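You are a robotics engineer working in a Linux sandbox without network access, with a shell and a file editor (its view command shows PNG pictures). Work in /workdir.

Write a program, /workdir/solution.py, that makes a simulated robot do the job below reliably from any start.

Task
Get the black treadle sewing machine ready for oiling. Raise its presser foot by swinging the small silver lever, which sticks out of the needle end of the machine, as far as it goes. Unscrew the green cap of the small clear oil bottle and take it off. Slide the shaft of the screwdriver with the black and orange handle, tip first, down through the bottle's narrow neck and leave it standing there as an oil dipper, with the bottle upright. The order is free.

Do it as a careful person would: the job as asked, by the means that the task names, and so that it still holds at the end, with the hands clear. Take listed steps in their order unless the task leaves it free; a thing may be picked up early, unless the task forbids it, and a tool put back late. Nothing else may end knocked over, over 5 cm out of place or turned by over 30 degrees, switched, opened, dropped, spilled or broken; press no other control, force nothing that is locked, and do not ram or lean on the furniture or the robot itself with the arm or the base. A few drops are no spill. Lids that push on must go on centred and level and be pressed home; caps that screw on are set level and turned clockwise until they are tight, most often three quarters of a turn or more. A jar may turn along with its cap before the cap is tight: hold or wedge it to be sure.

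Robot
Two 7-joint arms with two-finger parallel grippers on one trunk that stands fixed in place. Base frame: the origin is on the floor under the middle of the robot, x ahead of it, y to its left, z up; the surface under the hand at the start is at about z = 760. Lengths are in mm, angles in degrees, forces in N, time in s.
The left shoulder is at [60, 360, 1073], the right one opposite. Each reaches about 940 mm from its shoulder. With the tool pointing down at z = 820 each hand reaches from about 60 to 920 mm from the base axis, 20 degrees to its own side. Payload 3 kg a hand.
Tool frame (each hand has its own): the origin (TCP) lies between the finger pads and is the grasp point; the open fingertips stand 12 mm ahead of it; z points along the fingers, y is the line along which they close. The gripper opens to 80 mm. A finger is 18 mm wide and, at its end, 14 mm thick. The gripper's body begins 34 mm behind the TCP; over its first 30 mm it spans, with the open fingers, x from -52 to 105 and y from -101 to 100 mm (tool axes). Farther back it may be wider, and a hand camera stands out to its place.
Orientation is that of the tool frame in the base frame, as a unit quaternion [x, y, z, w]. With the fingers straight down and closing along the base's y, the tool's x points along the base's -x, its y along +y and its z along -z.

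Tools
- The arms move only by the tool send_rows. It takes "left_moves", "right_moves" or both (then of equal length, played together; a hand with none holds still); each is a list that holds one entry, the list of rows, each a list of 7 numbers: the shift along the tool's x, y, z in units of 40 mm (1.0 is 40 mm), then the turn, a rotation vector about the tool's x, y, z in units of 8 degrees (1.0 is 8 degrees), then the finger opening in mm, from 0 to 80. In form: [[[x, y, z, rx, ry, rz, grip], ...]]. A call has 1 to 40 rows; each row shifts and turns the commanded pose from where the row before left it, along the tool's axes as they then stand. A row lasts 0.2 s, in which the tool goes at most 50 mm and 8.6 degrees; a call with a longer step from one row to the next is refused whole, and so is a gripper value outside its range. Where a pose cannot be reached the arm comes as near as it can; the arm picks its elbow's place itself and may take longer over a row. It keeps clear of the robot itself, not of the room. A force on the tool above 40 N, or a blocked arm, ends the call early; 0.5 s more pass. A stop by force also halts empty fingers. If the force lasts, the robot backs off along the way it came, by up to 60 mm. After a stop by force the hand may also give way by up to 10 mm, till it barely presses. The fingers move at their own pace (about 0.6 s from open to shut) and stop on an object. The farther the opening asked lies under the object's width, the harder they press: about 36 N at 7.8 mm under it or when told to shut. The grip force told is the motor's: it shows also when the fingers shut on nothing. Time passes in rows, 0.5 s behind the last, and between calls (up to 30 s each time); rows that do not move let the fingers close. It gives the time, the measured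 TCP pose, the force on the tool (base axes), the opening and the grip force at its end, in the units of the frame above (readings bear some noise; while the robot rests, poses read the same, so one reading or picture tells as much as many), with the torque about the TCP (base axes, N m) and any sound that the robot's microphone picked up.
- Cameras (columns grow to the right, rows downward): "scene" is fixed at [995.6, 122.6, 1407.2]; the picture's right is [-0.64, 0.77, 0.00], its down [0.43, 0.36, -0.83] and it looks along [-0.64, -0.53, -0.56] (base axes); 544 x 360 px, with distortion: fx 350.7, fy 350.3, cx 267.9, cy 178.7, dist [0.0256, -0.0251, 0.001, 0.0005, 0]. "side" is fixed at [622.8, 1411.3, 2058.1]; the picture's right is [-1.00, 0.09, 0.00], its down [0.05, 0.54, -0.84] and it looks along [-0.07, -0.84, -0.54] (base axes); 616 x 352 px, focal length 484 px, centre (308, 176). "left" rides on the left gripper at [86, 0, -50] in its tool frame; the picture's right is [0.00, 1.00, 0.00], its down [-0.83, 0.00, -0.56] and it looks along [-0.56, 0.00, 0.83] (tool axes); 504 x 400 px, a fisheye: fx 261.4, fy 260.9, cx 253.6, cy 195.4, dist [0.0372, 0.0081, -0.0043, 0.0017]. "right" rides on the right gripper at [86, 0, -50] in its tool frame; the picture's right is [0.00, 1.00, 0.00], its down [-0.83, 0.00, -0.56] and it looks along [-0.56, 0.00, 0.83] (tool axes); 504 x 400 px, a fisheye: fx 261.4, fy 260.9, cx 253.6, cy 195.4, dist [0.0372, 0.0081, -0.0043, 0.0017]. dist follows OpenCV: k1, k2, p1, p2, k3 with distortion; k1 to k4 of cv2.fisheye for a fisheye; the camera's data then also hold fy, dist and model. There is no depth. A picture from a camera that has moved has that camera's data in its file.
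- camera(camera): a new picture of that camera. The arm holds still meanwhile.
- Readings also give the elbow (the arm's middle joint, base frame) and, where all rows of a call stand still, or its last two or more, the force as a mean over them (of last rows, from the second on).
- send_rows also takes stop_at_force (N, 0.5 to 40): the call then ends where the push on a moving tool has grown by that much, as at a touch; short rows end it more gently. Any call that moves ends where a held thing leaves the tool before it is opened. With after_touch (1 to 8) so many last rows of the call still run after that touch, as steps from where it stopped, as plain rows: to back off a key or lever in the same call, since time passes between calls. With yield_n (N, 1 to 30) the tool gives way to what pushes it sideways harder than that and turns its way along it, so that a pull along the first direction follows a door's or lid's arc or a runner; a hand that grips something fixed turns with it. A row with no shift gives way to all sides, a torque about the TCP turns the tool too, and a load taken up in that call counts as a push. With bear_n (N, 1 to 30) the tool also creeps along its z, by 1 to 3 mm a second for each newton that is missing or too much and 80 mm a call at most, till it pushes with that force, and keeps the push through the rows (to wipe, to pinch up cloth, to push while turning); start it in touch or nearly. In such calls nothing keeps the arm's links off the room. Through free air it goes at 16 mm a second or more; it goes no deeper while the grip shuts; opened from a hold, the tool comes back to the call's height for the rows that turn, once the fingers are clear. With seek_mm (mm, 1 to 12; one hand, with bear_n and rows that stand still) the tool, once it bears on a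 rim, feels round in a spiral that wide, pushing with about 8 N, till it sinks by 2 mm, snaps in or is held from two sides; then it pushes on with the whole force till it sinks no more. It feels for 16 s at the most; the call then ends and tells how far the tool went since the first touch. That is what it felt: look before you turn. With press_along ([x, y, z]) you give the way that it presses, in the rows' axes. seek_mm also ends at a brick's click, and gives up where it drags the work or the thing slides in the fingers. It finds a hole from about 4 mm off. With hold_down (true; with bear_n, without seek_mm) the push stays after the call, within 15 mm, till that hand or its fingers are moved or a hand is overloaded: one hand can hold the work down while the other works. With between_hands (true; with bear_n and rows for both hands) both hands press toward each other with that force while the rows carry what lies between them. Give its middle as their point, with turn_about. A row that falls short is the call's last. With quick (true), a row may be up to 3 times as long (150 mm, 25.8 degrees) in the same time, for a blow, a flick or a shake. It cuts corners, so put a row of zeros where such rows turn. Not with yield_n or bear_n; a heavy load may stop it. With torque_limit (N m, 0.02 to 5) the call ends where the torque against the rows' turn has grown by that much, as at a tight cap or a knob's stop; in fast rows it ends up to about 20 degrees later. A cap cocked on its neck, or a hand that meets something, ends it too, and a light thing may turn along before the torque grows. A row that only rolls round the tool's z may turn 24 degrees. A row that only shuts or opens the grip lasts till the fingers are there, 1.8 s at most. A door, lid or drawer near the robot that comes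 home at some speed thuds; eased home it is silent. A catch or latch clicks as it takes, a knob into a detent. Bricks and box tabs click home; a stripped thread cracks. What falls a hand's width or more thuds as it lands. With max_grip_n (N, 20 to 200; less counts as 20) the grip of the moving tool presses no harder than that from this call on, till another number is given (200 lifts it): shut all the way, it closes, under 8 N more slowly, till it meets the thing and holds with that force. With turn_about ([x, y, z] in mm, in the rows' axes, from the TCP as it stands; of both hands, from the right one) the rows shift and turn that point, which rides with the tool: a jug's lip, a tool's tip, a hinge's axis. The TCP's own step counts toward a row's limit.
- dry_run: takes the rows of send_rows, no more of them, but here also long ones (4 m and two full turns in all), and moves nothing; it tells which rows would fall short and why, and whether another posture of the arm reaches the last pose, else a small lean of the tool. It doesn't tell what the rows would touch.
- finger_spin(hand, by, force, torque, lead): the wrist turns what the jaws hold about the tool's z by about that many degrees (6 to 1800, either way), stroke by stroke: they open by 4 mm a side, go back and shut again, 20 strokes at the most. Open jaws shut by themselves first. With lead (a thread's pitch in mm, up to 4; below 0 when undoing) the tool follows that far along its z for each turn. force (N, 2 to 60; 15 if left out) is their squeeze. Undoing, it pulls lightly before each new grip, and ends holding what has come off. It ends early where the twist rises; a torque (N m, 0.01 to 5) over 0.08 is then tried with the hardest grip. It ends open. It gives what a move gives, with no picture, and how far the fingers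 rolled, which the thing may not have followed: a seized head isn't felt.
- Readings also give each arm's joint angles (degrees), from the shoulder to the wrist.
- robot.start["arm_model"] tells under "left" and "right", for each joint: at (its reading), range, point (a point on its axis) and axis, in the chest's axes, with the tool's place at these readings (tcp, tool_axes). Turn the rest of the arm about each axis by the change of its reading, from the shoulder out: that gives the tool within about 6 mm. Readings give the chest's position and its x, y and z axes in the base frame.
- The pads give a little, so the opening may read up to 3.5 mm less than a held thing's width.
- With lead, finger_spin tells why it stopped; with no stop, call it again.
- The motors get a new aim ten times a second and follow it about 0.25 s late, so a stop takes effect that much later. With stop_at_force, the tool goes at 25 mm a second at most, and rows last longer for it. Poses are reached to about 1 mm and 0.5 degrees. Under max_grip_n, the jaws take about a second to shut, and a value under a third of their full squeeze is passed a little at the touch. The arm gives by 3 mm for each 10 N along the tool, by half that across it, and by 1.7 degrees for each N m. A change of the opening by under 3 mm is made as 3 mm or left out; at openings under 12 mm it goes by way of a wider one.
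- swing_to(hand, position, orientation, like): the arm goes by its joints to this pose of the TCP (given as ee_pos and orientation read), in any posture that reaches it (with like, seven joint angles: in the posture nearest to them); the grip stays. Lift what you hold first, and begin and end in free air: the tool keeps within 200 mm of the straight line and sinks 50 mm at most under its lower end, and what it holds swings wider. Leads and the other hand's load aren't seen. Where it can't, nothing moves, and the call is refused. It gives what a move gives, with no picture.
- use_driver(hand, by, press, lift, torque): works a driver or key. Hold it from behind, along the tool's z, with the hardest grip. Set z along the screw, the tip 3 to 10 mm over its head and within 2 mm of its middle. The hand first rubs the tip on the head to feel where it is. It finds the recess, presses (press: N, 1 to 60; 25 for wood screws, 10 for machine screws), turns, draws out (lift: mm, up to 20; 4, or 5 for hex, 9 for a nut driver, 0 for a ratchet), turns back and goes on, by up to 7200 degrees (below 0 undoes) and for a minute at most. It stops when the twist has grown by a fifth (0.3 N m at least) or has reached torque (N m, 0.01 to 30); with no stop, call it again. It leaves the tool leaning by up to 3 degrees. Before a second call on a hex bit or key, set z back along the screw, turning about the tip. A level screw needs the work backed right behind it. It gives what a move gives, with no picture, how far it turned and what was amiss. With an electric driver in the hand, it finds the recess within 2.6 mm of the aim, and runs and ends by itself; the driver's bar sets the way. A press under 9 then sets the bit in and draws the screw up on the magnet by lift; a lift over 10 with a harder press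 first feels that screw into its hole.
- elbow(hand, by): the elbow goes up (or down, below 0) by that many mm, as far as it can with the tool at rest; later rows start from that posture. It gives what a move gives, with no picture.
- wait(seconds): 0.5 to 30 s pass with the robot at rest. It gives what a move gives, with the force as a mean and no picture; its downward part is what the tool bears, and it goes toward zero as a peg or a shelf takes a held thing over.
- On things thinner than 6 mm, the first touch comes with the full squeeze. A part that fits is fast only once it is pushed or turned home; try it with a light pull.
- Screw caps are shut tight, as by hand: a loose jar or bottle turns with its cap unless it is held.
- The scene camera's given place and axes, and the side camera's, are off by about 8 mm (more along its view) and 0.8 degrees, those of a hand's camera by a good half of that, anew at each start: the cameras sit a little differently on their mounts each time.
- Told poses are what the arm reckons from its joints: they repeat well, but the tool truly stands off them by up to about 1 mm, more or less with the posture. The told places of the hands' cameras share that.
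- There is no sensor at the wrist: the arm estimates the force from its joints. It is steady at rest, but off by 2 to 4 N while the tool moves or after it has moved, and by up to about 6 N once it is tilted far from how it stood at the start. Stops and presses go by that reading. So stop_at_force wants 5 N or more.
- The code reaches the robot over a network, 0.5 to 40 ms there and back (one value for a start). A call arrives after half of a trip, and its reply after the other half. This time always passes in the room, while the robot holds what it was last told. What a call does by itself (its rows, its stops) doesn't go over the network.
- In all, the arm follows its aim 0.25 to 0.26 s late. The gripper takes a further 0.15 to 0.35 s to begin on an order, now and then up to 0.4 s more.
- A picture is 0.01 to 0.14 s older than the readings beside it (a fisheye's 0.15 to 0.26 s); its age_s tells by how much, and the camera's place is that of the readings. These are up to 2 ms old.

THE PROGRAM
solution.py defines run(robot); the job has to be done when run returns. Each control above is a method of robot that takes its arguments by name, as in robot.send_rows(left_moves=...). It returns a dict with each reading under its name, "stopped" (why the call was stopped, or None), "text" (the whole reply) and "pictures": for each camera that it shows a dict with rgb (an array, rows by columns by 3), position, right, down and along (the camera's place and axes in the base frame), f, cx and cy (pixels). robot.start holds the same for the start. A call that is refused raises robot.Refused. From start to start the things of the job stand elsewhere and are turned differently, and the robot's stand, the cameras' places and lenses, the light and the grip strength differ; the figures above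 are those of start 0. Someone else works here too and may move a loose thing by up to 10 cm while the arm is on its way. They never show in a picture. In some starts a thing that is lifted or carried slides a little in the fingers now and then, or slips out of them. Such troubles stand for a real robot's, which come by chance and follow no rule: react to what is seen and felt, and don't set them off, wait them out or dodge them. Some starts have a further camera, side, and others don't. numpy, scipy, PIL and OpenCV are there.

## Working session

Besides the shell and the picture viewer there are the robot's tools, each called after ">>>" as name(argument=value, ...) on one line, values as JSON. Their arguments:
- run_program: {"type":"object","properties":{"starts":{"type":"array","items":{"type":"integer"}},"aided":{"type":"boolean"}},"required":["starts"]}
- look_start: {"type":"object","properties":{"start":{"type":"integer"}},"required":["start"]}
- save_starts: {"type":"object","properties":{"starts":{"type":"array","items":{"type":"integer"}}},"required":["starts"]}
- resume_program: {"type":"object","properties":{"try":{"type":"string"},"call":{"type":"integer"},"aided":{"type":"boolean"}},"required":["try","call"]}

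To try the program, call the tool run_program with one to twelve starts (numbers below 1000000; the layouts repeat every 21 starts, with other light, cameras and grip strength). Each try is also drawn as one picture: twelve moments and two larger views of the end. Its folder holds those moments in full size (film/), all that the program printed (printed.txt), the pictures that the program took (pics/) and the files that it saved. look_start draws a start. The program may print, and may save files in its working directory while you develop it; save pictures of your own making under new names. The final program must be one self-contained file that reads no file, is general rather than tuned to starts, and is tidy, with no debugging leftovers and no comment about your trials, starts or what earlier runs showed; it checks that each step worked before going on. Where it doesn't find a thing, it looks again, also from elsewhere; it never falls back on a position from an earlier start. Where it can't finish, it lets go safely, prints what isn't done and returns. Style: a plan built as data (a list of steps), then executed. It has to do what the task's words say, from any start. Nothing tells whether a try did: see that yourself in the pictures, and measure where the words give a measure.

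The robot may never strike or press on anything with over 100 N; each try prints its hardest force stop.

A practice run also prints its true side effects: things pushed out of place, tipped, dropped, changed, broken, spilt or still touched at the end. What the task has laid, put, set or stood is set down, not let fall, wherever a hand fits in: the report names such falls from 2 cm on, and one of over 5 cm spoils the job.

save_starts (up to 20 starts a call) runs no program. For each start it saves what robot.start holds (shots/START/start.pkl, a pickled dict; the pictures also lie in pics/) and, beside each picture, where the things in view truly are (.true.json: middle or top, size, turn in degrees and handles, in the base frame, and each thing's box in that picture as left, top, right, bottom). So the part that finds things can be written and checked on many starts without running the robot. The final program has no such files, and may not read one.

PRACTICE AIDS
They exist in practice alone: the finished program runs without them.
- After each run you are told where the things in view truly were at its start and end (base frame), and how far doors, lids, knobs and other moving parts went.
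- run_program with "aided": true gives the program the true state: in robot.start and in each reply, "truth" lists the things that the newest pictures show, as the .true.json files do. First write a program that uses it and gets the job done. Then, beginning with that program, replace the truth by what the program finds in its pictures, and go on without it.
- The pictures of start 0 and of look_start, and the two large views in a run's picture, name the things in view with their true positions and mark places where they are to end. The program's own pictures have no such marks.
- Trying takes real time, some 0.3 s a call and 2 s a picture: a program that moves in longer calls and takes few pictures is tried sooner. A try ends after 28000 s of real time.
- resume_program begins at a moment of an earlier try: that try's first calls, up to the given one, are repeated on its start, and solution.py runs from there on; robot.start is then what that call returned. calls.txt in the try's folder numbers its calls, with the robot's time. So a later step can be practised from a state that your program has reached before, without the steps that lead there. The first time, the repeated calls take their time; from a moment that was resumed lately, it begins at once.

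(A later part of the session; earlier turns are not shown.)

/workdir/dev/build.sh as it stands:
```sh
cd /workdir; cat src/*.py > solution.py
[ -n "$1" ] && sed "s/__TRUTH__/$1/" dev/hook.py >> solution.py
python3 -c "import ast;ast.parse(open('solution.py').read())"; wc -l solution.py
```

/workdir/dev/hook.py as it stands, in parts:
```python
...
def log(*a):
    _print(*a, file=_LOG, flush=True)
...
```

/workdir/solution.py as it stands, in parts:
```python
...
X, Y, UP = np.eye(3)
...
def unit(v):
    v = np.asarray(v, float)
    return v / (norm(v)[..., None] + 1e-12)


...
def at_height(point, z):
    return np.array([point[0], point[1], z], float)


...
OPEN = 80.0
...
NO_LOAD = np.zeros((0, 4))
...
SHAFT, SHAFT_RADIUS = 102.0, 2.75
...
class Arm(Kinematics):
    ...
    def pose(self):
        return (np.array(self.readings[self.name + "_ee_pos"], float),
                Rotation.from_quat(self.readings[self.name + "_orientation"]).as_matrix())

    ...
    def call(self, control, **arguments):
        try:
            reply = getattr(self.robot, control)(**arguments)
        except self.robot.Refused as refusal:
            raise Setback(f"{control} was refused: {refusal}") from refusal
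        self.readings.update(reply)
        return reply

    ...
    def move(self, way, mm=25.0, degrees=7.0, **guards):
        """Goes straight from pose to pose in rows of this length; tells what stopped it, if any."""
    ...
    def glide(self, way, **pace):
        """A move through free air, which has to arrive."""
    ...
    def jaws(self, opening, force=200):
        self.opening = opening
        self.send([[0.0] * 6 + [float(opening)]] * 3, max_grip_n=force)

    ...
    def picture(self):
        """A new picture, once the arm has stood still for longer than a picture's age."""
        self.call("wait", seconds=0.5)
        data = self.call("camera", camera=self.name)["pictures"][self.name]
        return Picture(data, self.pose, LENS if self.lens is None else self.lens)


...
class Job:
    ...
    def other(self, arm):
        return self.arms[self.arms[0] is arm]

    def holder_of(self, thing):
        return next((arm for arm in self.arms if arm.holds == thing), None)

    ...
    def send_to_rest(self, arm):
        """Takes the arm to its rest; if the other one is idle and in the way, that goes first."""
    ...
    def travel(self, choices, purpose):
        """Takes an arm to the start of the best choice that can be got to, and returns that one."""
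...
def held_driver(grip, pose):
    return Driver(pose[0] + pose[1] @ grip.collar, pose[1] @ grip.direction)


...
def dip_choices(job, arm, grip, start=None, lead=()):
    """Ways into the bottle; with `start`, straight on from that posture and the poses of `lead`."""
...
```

View /workdir/runs/014_start2/film.png

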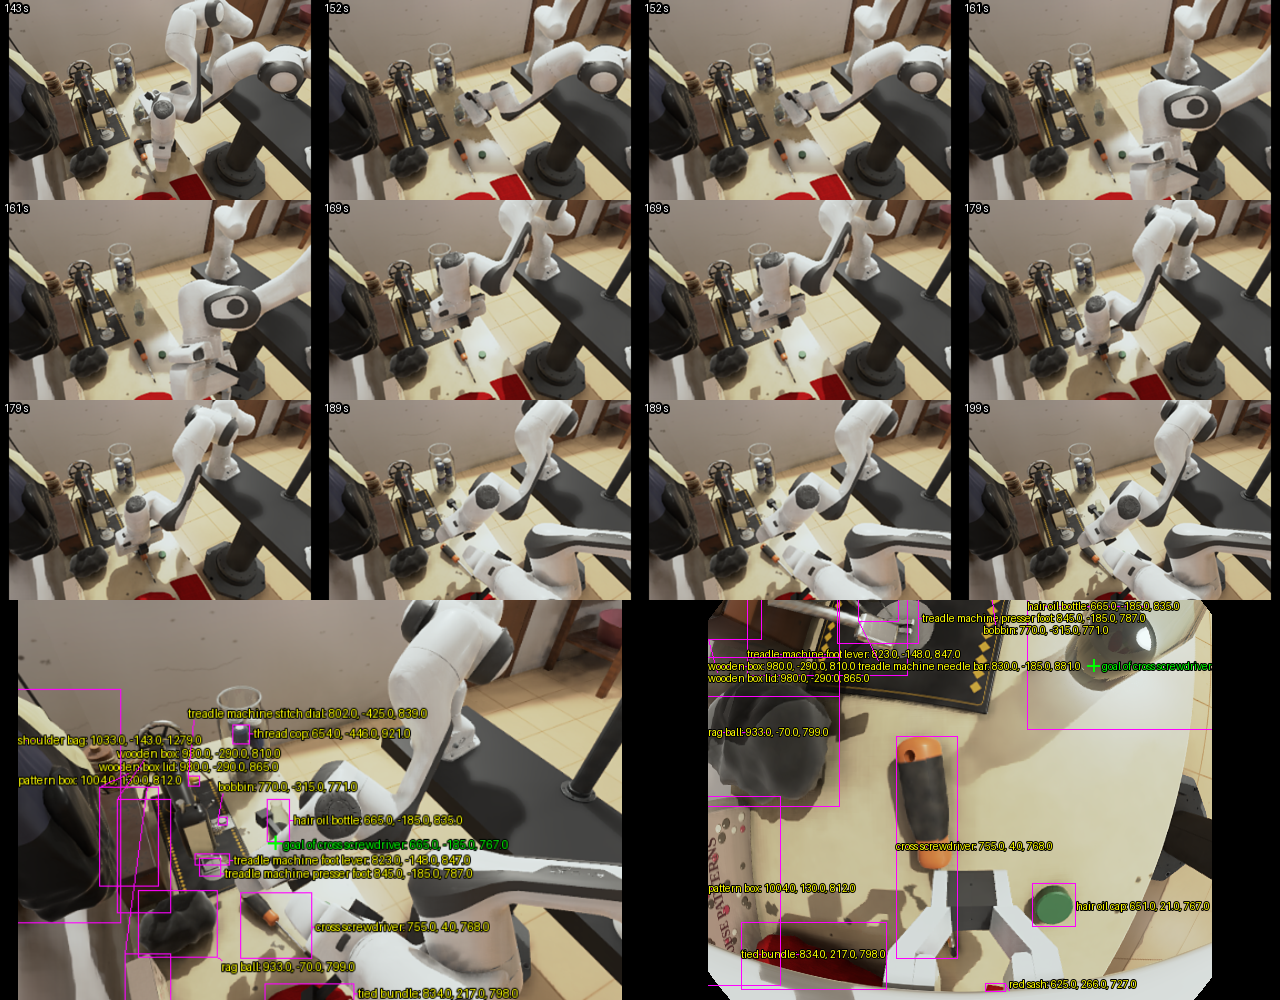

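```bash
cd /workdir && cat > dev/x3.py <<'E'

def probe(job):
    arm = job.holder_of("screwdriver")
    job.send_to_rest(job.other(arm))
    straight = dip_choices(job, arm, job.grip, arm.posture, arm.target)
    choice = straight[0] if straight else job.travel(dip_choices(job, arm, job.grip), "the bottle's neck")
    arm.glide(choice.way[-4:-2])
    arm.picture()
    above, seated, away = choice.way[-3:]
    R = above[1]
    log('tool z', R[:, 2], 'tool y', R[:, 1])
    for name, d in (('0', 0 * X), ('z', unit(at_height(R[:, 2], 0))), ('-z', -unit(at_height(R[:, 2], 0))), ('y', R[:, 1]), ('-y', -R[:, 1])):
        for r in (3, 5, 7, 9) if name != '0' else (0,):
            arm.glide([(above[0] + d * r - UP * 14, R)], mm=8)
            s = arm.move([(above[0] + d * r - UP * 34, R)], mm=1.5, stop_at_force=6)
            tip = held_driver(job.grip, arm.pose); tip = tip.collar + tip.direction * SHAFT
            log('PROBE', name, r, 'STOP' if s else 'in', tip - job.bottle)
            arm.glide([(above[0] + d * r - UP * 14, R)], mm=8)
            if s: break
    arm.glide([above])
    arm.move([(seated[0] + UP * 12, seated[1])], mm=5, stop_at_force=8)
    arm.move([(seated[0] - UP * 10, seated[1])], mm=1.2, stop_at_force=7)
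    log('seated off', arm.pose[0] - seated[0]); arm.picture()
    arm.jaws(OPEN)
    arm.holds, arm.load, job.dipped = None, NO_LOAD, True
    arm.glide([away], mm=12)
    arm.call('wait', seconds=3); arm.picture()
PLAN = [s._replace(action=probe, tries=1) if s.name.startswith('slide') else s for s in PLAN if not s.name.startswith('raise')]
E
sh dev/build.sh True; cat dev/x3.py >> solution.py
```

```text
1547 solution.py
```

>>> run_program(starts=[23], aided=true)

```text
start 23: the program ran to its end; ended at 132 s after 48 calls; force stops 2, the hardest at 40 N; side effects: hair oil bottle tipped; hair oil bottle was pushed out of place; hair oil bottle is still touched; picture: runs/015_start23/film.png
truly, at the start (base frame, mm): treadle machine foot lever middle [815.0, -148.0, 885.0], turned to 0.0 degrees (shut 0.0, open 50.0); hair oil bottle middle [666.0, -186.0, 835.0], turned 40.0 degrees; cross screwdriver middle [726.0, 14.0, 775.0], turned 89.0 degrees; hair oil cap middle [666.0, -186.0, 908.0], turned 40.0 degrees; thread cop middle [609.0, -468.0, 921.0], turned -90.0 degrees; thread cop middle [654.0, -446.0, 921.0], turned -90.0 degrees; thread cop middle [610.0, -463.0, 876.0], turned -90.0 degrees; thread cop middle [651.0, -496.0, 921.0], turned -90.0 degrees; thread cop middle [658.0, -448.0, 876.0], turned -90.0 degrees; tall plastic jar middle [638.0, -470.0, 887.0], turned -90.0 degrees; thread cop middle [611.0, -459.0, 831.0], turned -90.0 degrees; thread cop middle [647.0, -497.0, 876.0], turned -90.0 degrees; thread cop middle [661.0, -452.0, 831.0], turned -90.0 degrees; thread cop middle [642.0, -498.0, 831.0], turned -90.0 degrees; thread cop middle [613.0, -455.0, 786.0], turned -90.0 degrees; treadle machine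 needle bar middle [830.0, -185.0, 881.0], slid to 0.0 (shut 0.0, open 28.0)
truly, at the end (base frame, mm): treadle machine foot lever middle [815.0, -148.0, 885.0], turned to 0.0 degrees (shut 0.0, open 50.0); hair oil bottle middle [329.0, 649.0, 1222.0], turned -55.0 degrees; cross screwdriver middle [726.0, 14.0, 775.0], turned 89.0 degrees; thread cop middle [609.0, -468.0, 921.0], turned -90.0 degrees; thread cop middle [651.0, -496.0, 921.0], turned -90.0 degrees; thread cop middle [654.0, -446.0, 921.0], turned -90.0 degrees; thread cop middle [610.0, -463.0, 876.0], turned -90.0 degrees
truly, parts that move: treadle machine foot lever turns from 0 (shut) to 50 (open) degrees: 0 at the start, 0 to 0 on the way, 0 at the end; treadle machine needle bar slides from 0 (shut) to 28 (open) mm: 0 at the start, 0 to 0 on the way, 0 at the end; treadle machine presser foot slides from 0 (shut) to 12 (open) mm: 0 at the start, 0 to 0 on the way, 0 at the end; treadle machine stitch dial turns from 0 (shut) to 140 (open) degrees: 0 at the start, 0 to 0 on the way, 0 at the end; treadle machine hand wheel turns from 0 (shut) to 360 (open) degrees: 0 at the start, 0 to 0 on the way, 0 at the end
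lay the cap down: the right arm was stopped: stopped in row 26 (right hand): the held thing left the tool; the commanded pose is now the measured one
lay the cap down: the right arm was stopped: stopped in row 8 (right hand): the force on the tool passed its limit at 40 N (the readings are from after the stop); the commanded pose is now the measured one
lay the cap down: the right arm was stopped: stopped in row 8 (right hand): the force on the tool passed its limit at 40 N (the readings are from after the stop); the commanded pose is now the measured one
clear the hands: swing_to was refused: it found no way there; nothing moved
Not done: lay the cap down; let go of the bottle; pick up the screwdriver; slide the screwdriver into the bottle; check the dipper
```

```bash
cd /workdir; sed -n '/pick up the screw/,$p' runs/015_start23/log.txt | grep -v "swing_to\|send_rows" | cut -c1-150
```

```text
!! Not done: lay the cap down; let go of the bottle; pick up the screwdriver; slide the screwdriver into the bottle; check the dipper
```

```bash
cd /workdir && ls -l --time-style=full-iso runs/015_start23 | awk '{print $7,$9}'; ls -l --time-style=full-iso runs/012_start2 | awk '{print $7,$9}'; sed -n '/== unscrew/,$p' runs/015_start23/log.txt | tail -28 | cut -c1-170; uptime
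```

```text
 
00:00:00.000000000 calls.txt
16:22:13.179281324 film
00:00:00.000000000 film.png
16:20:00.149130457 finds.pkl
16:20:00.147275713 log.txt
16:00:35.684433007 pics
16:20:00.147275713 printed.txt
15:57:28.538542390 solution.py
 
00:00:00.000000000 calls.txt
14:55:24.207061619 film
00:00:00.000000000 film.png
14:53:34.063586902 finds.pkl
14:53:34.059463839 log.txt
14:51:10.229892354 pics
14:53:34.059463839 printed.txt
14:27:42.119618966 solution.py
      truth C [651.0, 12.0, 772.0] yaw -71.0 tilt 18  
!! lay the cap down: the right arm was stopped: stopped in row 26 (right hand): the held thing left the tool; the commanded pose is now the measured one
== lay the cap down
36 105.5 r send_rows 1  [650.2  17.9 950.1] w 0.0 F [0.6 0.  0.1]   
      truth C [651.0, 14.0, 767.0] yaw -71.0 tilt 0  
37 108.9 r send_rows 8  [649.9  20.9 785.6] w 0.0 F [0.6 0.2 1.8]  stopped in row 8 (right hand): the force on the tool passed its limit at 40 N (the readings are from af
!! lay the cap down: the right arm was stopped: stopped in row 8 (right hand): the force on the tool passed its limit at 40 N (the readings are from after the stop); the 
== lay the cap down
38 110.8 r send_rows 7  [650.   20.3 949.8] w 0.0 F [0.8 1.  0. ]   
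39 114.2 r send_rows 8  [648.4  20.2 785.7] w 0.0 F [ 0.6 -0.1  1.8]  stopped in row 8 (right hand): the force on the tool passed its limit at 40 N (the readings are from
!! lay the cap down: the right arm was stopped: stopped in row 8 (right hand): the force on the tool passed its limit at 40 N (the readings are from after the stop); the 
== clear the hands
40 116.6 l swing_to   [ 464.2 -153.3  831. ] w 49.5 F [-1.8  0.6 -2.7] dq 2  
      truth B [469.0, -149.0, 846.0] yaw 76.0 tilt 24  
!! clear the hands: swing_to was refused: it found no way there; nothing moved
== clear the hands
41 119.0 l swing_to   [413.7 154.8 692.7] w 49.1 F [-1.3 -0.4 -2.6] dq 2  
      truth B [423.0, 159.0, 706.0] yaw 115.0 tilt 38  
42 120.6 l swing_to   [384.3 288.4 764.8] w 49.1 F [-1.  -0.6 -2.3] dq 3  
      truth B [392.0, 295.0, 778.0] yaw 140.0 tilt 38  
43 123.2 l swing_to   [410.8 520.2 954.6] w 49.1 F [ 0.6 -0.4 -2.4] dq 2  
      truth B [403.0, 524.0, 969.0] yaw -151.0 tilt 30  
44 126.0 l swing_to   [ 340.7  659.9 1220.2] w 49.1 F [-0.4 -0.7 -2.3] dq 3  
      truth B [329.0, 648.0, 1222.0] yaw -55.0 tilt 82  
45 127.8 r swing_to   [ 701.7 -146.1  946.8] w 0.0 F [1.4 0.6 0.4] dq 2  
46 130.3 r swing_to   [ 581.1 -415.6 1143.9] w 0.0 F [1.2 1.6 1.3] dq 2  
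47 132.1 r swing_to   [ 339.9 -519.7 1219.8] w 0.0 F [0.9 0.6 0.3] dq 0  
!! Not done: lay the cap down; let go of the bottle; pick up the screwdriver; slide the screwdriver into the bottle; check the dipper
 16:22:30 up  5:24,  0 users,  load average: 0.09, 0.03, 0.00
```

View /workdir/runs/015_start23/film.png

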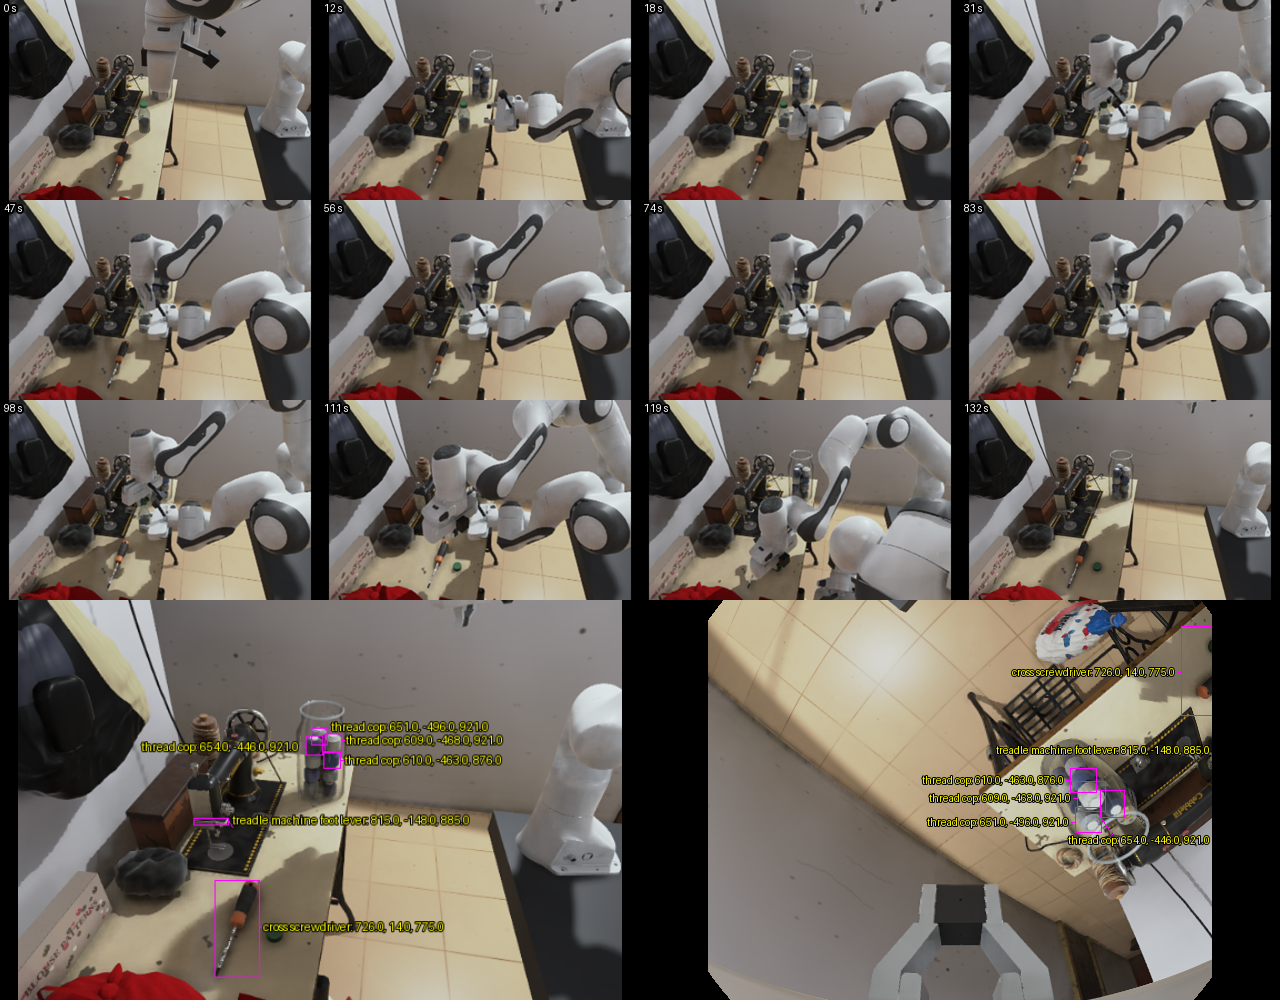

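```bash
cd /workdir && for d in runs/*; do echo $d $(stat -c %y $d/solution.py | cut -c12-19) $(stat -c %y $d/printed.txt | cut -c12-19) $(stat -c %y $d/film | cut -c12-19) $(tail -1 $d/calls.txt); done; ls -l --time-style=full-iso runs/012_start2/pics/*.png | awk '{print substr($7,1,8),$9}'; sed -n '/== unscrew/,$p' runs/015_start23/log.txt | sed -n '20,27p' | cut -c1-170; nproc; ps aux --sort=-%cpu | head -4 | cut -c1-150
```

```text
runs/003_start2 11:35:07 11:37:50 11:38:20 12 21.3 s camera
runs/004_start2 11:41:33 11:43:44 11:44:46 33 25.0 s camera
runs/005_start2 11:46:22 11:47:22 11:49:07 10 10.0 s camera
runs/006_start2 11:50:31 11:56:46 11:58:57 24 46.3 s camera
runs/007_start2 12:03:15 12:12:29 12:13:03 38 63.4 s send_rows
runs/008_start2 12:15:05 12:26:23 12:35:58 118 277.1 s send_rows
runs/009_start2 12:38:47 12:42:09 12:42:30 21 41.5 s camera
runs/010_start2 13:08:33 13:24:00 13:26:16 27 111.8 s camera
runs/011_start2 13:52:01 13:53:04 13:53:24 6 13.1 s camera
runs/011_start8 13:52:00 13:53:05 13:53:25 7 13.3 s camera
runs/012_start2 14:27:42 14:53:34 14:55:24 109 239.6 s swing_to
runs/013_start2 15:03:46 15:03:46 15:24:46 66 160.5 s camera
runs/014_start2 15:31:09 15:36:49 15:38:48 89 198.7 s send_rows
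runs/015_start23 15:57:28 16:20:00 16:22:13 47 132.1 s swing_to
00:00:00 runs/012_start2/pics/000_left.png
00:00:00 runs/012_start2/pics/000_right.png
00:00:00 runs/012_start2/pics/000_scene.png
00:00:00 runs/012_start2/pics/000_side.png
00:00:00 runs/012_start2/pics/007_right.png
00:00:00 runs/012_start2/pics/028_left.png
00:00:00 runs/012_start2/pics/038_right.png
00:00:00 runs/012_start2/pics/089_right.png
00:00:00 runs/012_start2/pics/101_left.png
00:00:00 runs/012_start2/pics/105_left.png
00:00:00 runs/012_start2/pics/118_left.png
00:00:00 runs/012_start2/pics/121_left.png
25 67.0 r send_rows 8  [ 666.2 -186.2  913.1] w 56.6 F [0.7 0.5 0.4]   
26 73.7 r finger_spin  {'by': -60.0} [ 666.3 -186.   913.7] w 50.3 F [0.8 0.  0.7]   
27 75.8 r send_rows 8  [ 666.4 -186.3  913.4] w 56.2 F [0.  1.  0.1]   
28 82.7 r finger_spin  {'by': -60.0} [ 665.8 -186.2  914.1] w 50.3 F [-0.1  1.2  0.3]   
29 84.8 r send_rows 8  [ 665.9 -186.4  913.8] w 56.2 F [0.6 1.1 0.6]   
30 91.8 r finger_spin  {'by': -60.0} [ 665.6 -186.3  913.9] w 50.3 F [0.2 0.5 1.2]   
31 93.9 r send_rows 8  [ 665.6 -185.8  915. ] w 56.6 F [ 0.5 -0.3  0.3]   
32 95.8 r send_rows 3  [ 665.6 -185.7  915. ] w 32.4 F [0.6 0.5 0.6]   
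2
USER       PID %CPU %MEM    VSZ   RSS TTY      STAT START   TIME COMMAND
agent     3764  4.7  0.0   5928  3176 ?        S    16:22   0:00 bash /dev/fd/3
root         1  0.2  0.3  64992 13016 ?        S<Ll 10:58   0:43 /process_api --firecracker-init --addr 0.0.0.0:2024 --max-ws-buffer-size 32768 --bloc
```

```bash
cd /workdir && cat dev/fake.py dev/fk.sh dev/t14.py dev/layouts.py dev/t12.py; grep -B2 "left the tool" runs/015_start23/log.txt | head -3 | cut -c1-220
```

```text
"""kinematic stand-in"""
import lib
from lib import *
G=lib.__dict__
class Refused(Exception): pass
class Fake:
    Refused=Refused
    def __init__(s,n):
        s.start=start_of(n);s.T=truth_of(n);s.K={h:Kinematics(h,s.start) for h in ('left','right')};s.q={h:np.array(s.start[h+'_joint angles']) for h in s.K}
        s.cmd={h:pose_in(s.start,h) for h in s.K};s.w={h:80. for h in s.K};s.calls=0;s.pics=0;s.hold={h:None for h in s.K}
        o,yaw=machine_of(s.T['treadle machine foot lever']);s.m=Machine(at_height(o,0),yaw);s.b=at_height(s.T['hair oil bottle']['centre'],TABLE)
        D=s.T['cross screwdriver'];s.d=Driver(at_height(D['centre'],DRIVER_LEVEL),unit(heading(D['yaw'])-UP*DRIVER_SLOPE));s.log=[];s.path=0
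    def rep(s,stopped=None):
        s.calls+=1;r={'stopped':stopped,'text':''}
        for h,K in s.K.items():
            (p,),(R,)=K.tool(s.q[h][None]);r[h+'_ee_pos']=p;r[h+'_orientation']=Rotation.from_matrix(R).as_quat();r[h+'_joint angles']=s.q[h];r[h+'_width']=s.w[h];r[h+'_wrist_force']=[0,0,0]
        return r
    def jaw(s,h,w):
        p,R=s.cmd[h]
        if w>0: s.w[h]=w;s.hold[h]=None;return
        if s.hold[h]: return
        s.w[h]=0
        if norm(p-at_height(s.b,820))<12: s.w[h]=49.5;s.hold[h]=('b',s.b-p)
        elif norm(p-at_height(s.b,912))<8: s.w[h]=33;s.hold[h]=('c',)
        else:
            a=(p-s.d.collar)@s.d.direction
            if norm(p-s.d.collar-a*s.d.direction)<10: s.w[h]=31 if a<0 else 5;s.hold[h]=('d',grip_of(s.d,(p,R)))
    def go(s,h,p,R):
        s.cmd[h]=(p,R);K=s.K[h]
        s.q[h]=np.clip(K.follow(s.q[h][None],p[None],R[None])[0],K.limits[:,0],K.limits[:,1])
        if s.hold[h] and s.hold[h][0]=='b': s.b=at_height(p+s.hold[h][1],TABLE)
        if s.hold[h] and s.hold[h][0]=='d': s.d=held_driver(s.hold[h][1],(p,R))
    def send_rows(s,left_moves=None,right_moves=None,**k):
        h='left' if left_moves else 'right';rows=(left_moves or right_moves)[0];assert len(rows)<=40
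        for r in np.array(rows):
            assert norm(r[:3])*40<=50 and norm(r[3:6])*8<=8.6
            s.jaw(h,r[6]);p,R=s.cmd[h];s.go(h,p+R@r[:3]*40,R@Rotation.from_rotvec(r[3:6]*8,degrees=True).as_matrix())
            if k.get('stop_at_force') and min(norm(lever_pose(s.m,R,f,51)[0]-s.cmd[h][0]) for f in (1,-1))<2.5: return s.rep('force')
        return s.rep()
    def swing_to(s,hand,position,orientation,like):
        s.path+=np.abs(s.q[hand]-like).max();s.q[hand]=np.array(like);s.go(hand,np.array(position),Rotation.from_quat(orientation).as_matrix());return s.rep()
    def wait(s,seconds): return s.rep()
    def camera(s,camera): s.pics+=1;return {**s.rep(),'pictures':{camera:s.start0[camera]}}
    def finger_spin(s,hand,by,**k):
        for i in range(10):
            p,R=s.cmd[hand];s.go(hand,p,R@turn(UP,by/10))
        return s.rep()
def trial(n,verbose=False):
    F=Fake(n);F.start0=dict(F.start['pictures'])
    G['find_lens']=lambda *a:LENS;G['find_machine']=lambda *a:F.m
    G['find_cap']=lambda *a,**k:F.b+UP*141;G['find_oil']=lambda *a:F.b;G['find_lying_driver']=lambda *a:F.d;G['find_raised_driver']=lambda *a:F.d
    o=[]
    if not hasattr(Job,'t0'): Job.t0=Job.travel
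    def travel(job,choices,purpose):
        c=Job.t0(job,choices,purpose)
        if 'view' not in purpose or verbose: o.append(f"{purpose[4:9]}:{c.arm.name[0]}{c.merit:.0f}/{len(choices)}")
        return c
    Job.travel=travel
    t=time.time();run(F);print(n,*o,'calls',F.calls,'pics',F.pics,'deg',int(F.path),'t',round(time.time()-t))
if __name__=='__main__':
    for n in sys.argv[1:]: trial(int(n))
export OMP_NUM_THREADS=1 OPENBLAS_NUM_THREADS=1; cd /workdir
printf '%s\n' "$@" | xargs -P2 -I{} sh -c 'python3 dev/fake.py {} > /tmp/fk{} 2>&1'
for n in "$@"; do grep -v 'ready for oiling' /tmp/fk$n | uniq -c | sed 's/^ *1 //' | tail -8; done
from fake import *
def job_of(n):
    F=Fake(n);F.start0=dict(F.start['pictures'])
    G['find_lens']=lambda *a:LENS;G['find_machine']=lambda *a:F.m
    G['find_cap']=lambda *a,**k:F.b+UP*141;G['find_oil']=lambda *a:F.b;G['find_lying_driver']=lambda *a:F.d;G['find_raised_driver']=lambda *a:F.d
    j=Job(F);survey(j);return j
def why(j,ways,par,top=4,**sp):
    S=j.space(j.arms[0],**sp);p,r=subdivide(ways,25,12);res=[]
    for i in range(len(ways)):
        g=np.where(S.free_pairs,np.inf,solid_gaps(S.solids,carried(S.hand,p[i],r[i]),S.hand[:,3]));t,b,k=np.unravel_index(g.argmin(),g.shape)
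        res.append((g.min(),i,S.solids[k].name,S.hand[b],t))
    res.sort(key=lambda x:-x[0])
    print('  hand-free',sum(x[0]>4 for x in res),'arms',[len(j.choices(a,ways,**sp)) for a in j.arms])
    for g,i,n,b,t in res[:top]: print('   ',round(float(g),1),par[i],n,b,t)
if __name__=='__main__':
  for n in range(21):
    j=job_of(n)
    par=list(product(range(-120,31,10),range(10,81,10),range(0,360,15)));ways=[lever_way(j.machine,aim(j.machine.yaw+a,p,r)) for a,p,r in par]
    C=[j.choices(a,ways,opening=0,touch=['lever']) for a in j.arms]
    print(n,[len(c) for c in C],[(par[c[0].index],int(c[0].merit)) for c in C if c])
    if min(map(len,C))==0 and n in (1,3): why(j,ways,par,opening=0,touch=['lever'])
import json,glob,pickle,numpy as np
def truth_of(s):
    th={}
    for f in glob.glob(f'shots/{s}/pics/*.true.json'):
        for t in json.load(open(f))['things']: th[t['name']]=t
    return th
def machine_of(L):
    a=np.array(L['axis']);yaw=np.round(np.degrees(np.arctan2(a[0],-a[1])));c,s=np.cos(np.radians(yaw)),np.sin(np.radians(yaw))
    M=np.array([[c,-s,0],[s,c,0],[0,0,1]]);o=np.array(L['pivot'])-M@[25,153,874]
    return o,float(yaw)
def start_of(s): return pickle.load(open(f'shots/{s}/start.pkl','rb'))
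from lib import *
E=[]
for s in range(int(sys.argv[1]),int(sys.argv[2])):
    P=start_pics(s);T=truth_of(s);o,yaw=machine_of(T['treadle machine foot lever']);M=turn(UP,yaw)
    t0=time.time();m=find_machine(P);t1=time.time();mt=Machine(at_height(o,0),yaw)
    c=find_cap(P,mt);d=find_lying_driver(P,mt);t2=time.time();D=T['cross screwdriver'];B=T['hair oil cap']['centre']
    pl=table_lattice(mt,7,TABLE);pl=pl[norm(pl-at_height(B,TABLE))<130];b=find_oil(P,pl)
    print(s,'M',m and ((in_base(m,[25,153,0])-in_base(mt,[25,153,0]))@M)[:2],m and round(m.yaw-yaw,1),m and [round(float(machine_score([p],bed_pattern()[:1])(np.array([[*m.origin[:2],m.yaw]]))[0]),2) for p in P],
      'cap',c if c is None else (c-B)[:2],'oil',b if b is None else (b-B)[:2],'drv',d and ((d.collar-D['centre'])@turn(UP,D['yaw']))[:2],d and round(wrap(bearing(d.direction)-D['yaw']),1),round(t1-t0,1),round(t2-t1,1))
34 98.4 r send_rows 1  [ 665.1 -186.2  950. ] w 32.4 F [ 0.2 -0.1 -0.9]   
      truth C [665.0, -186.0, 946.0] yaw 99.0 tilt 0  
35 104.8 r send_rows 33  [650.2  18.1 950.3] w 21.1 F [ 0.5 -0.1  0.1]  stopped in row 26 (right hand): the held thing left the tool; the commanded pose is now the measured one heard: thud
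```

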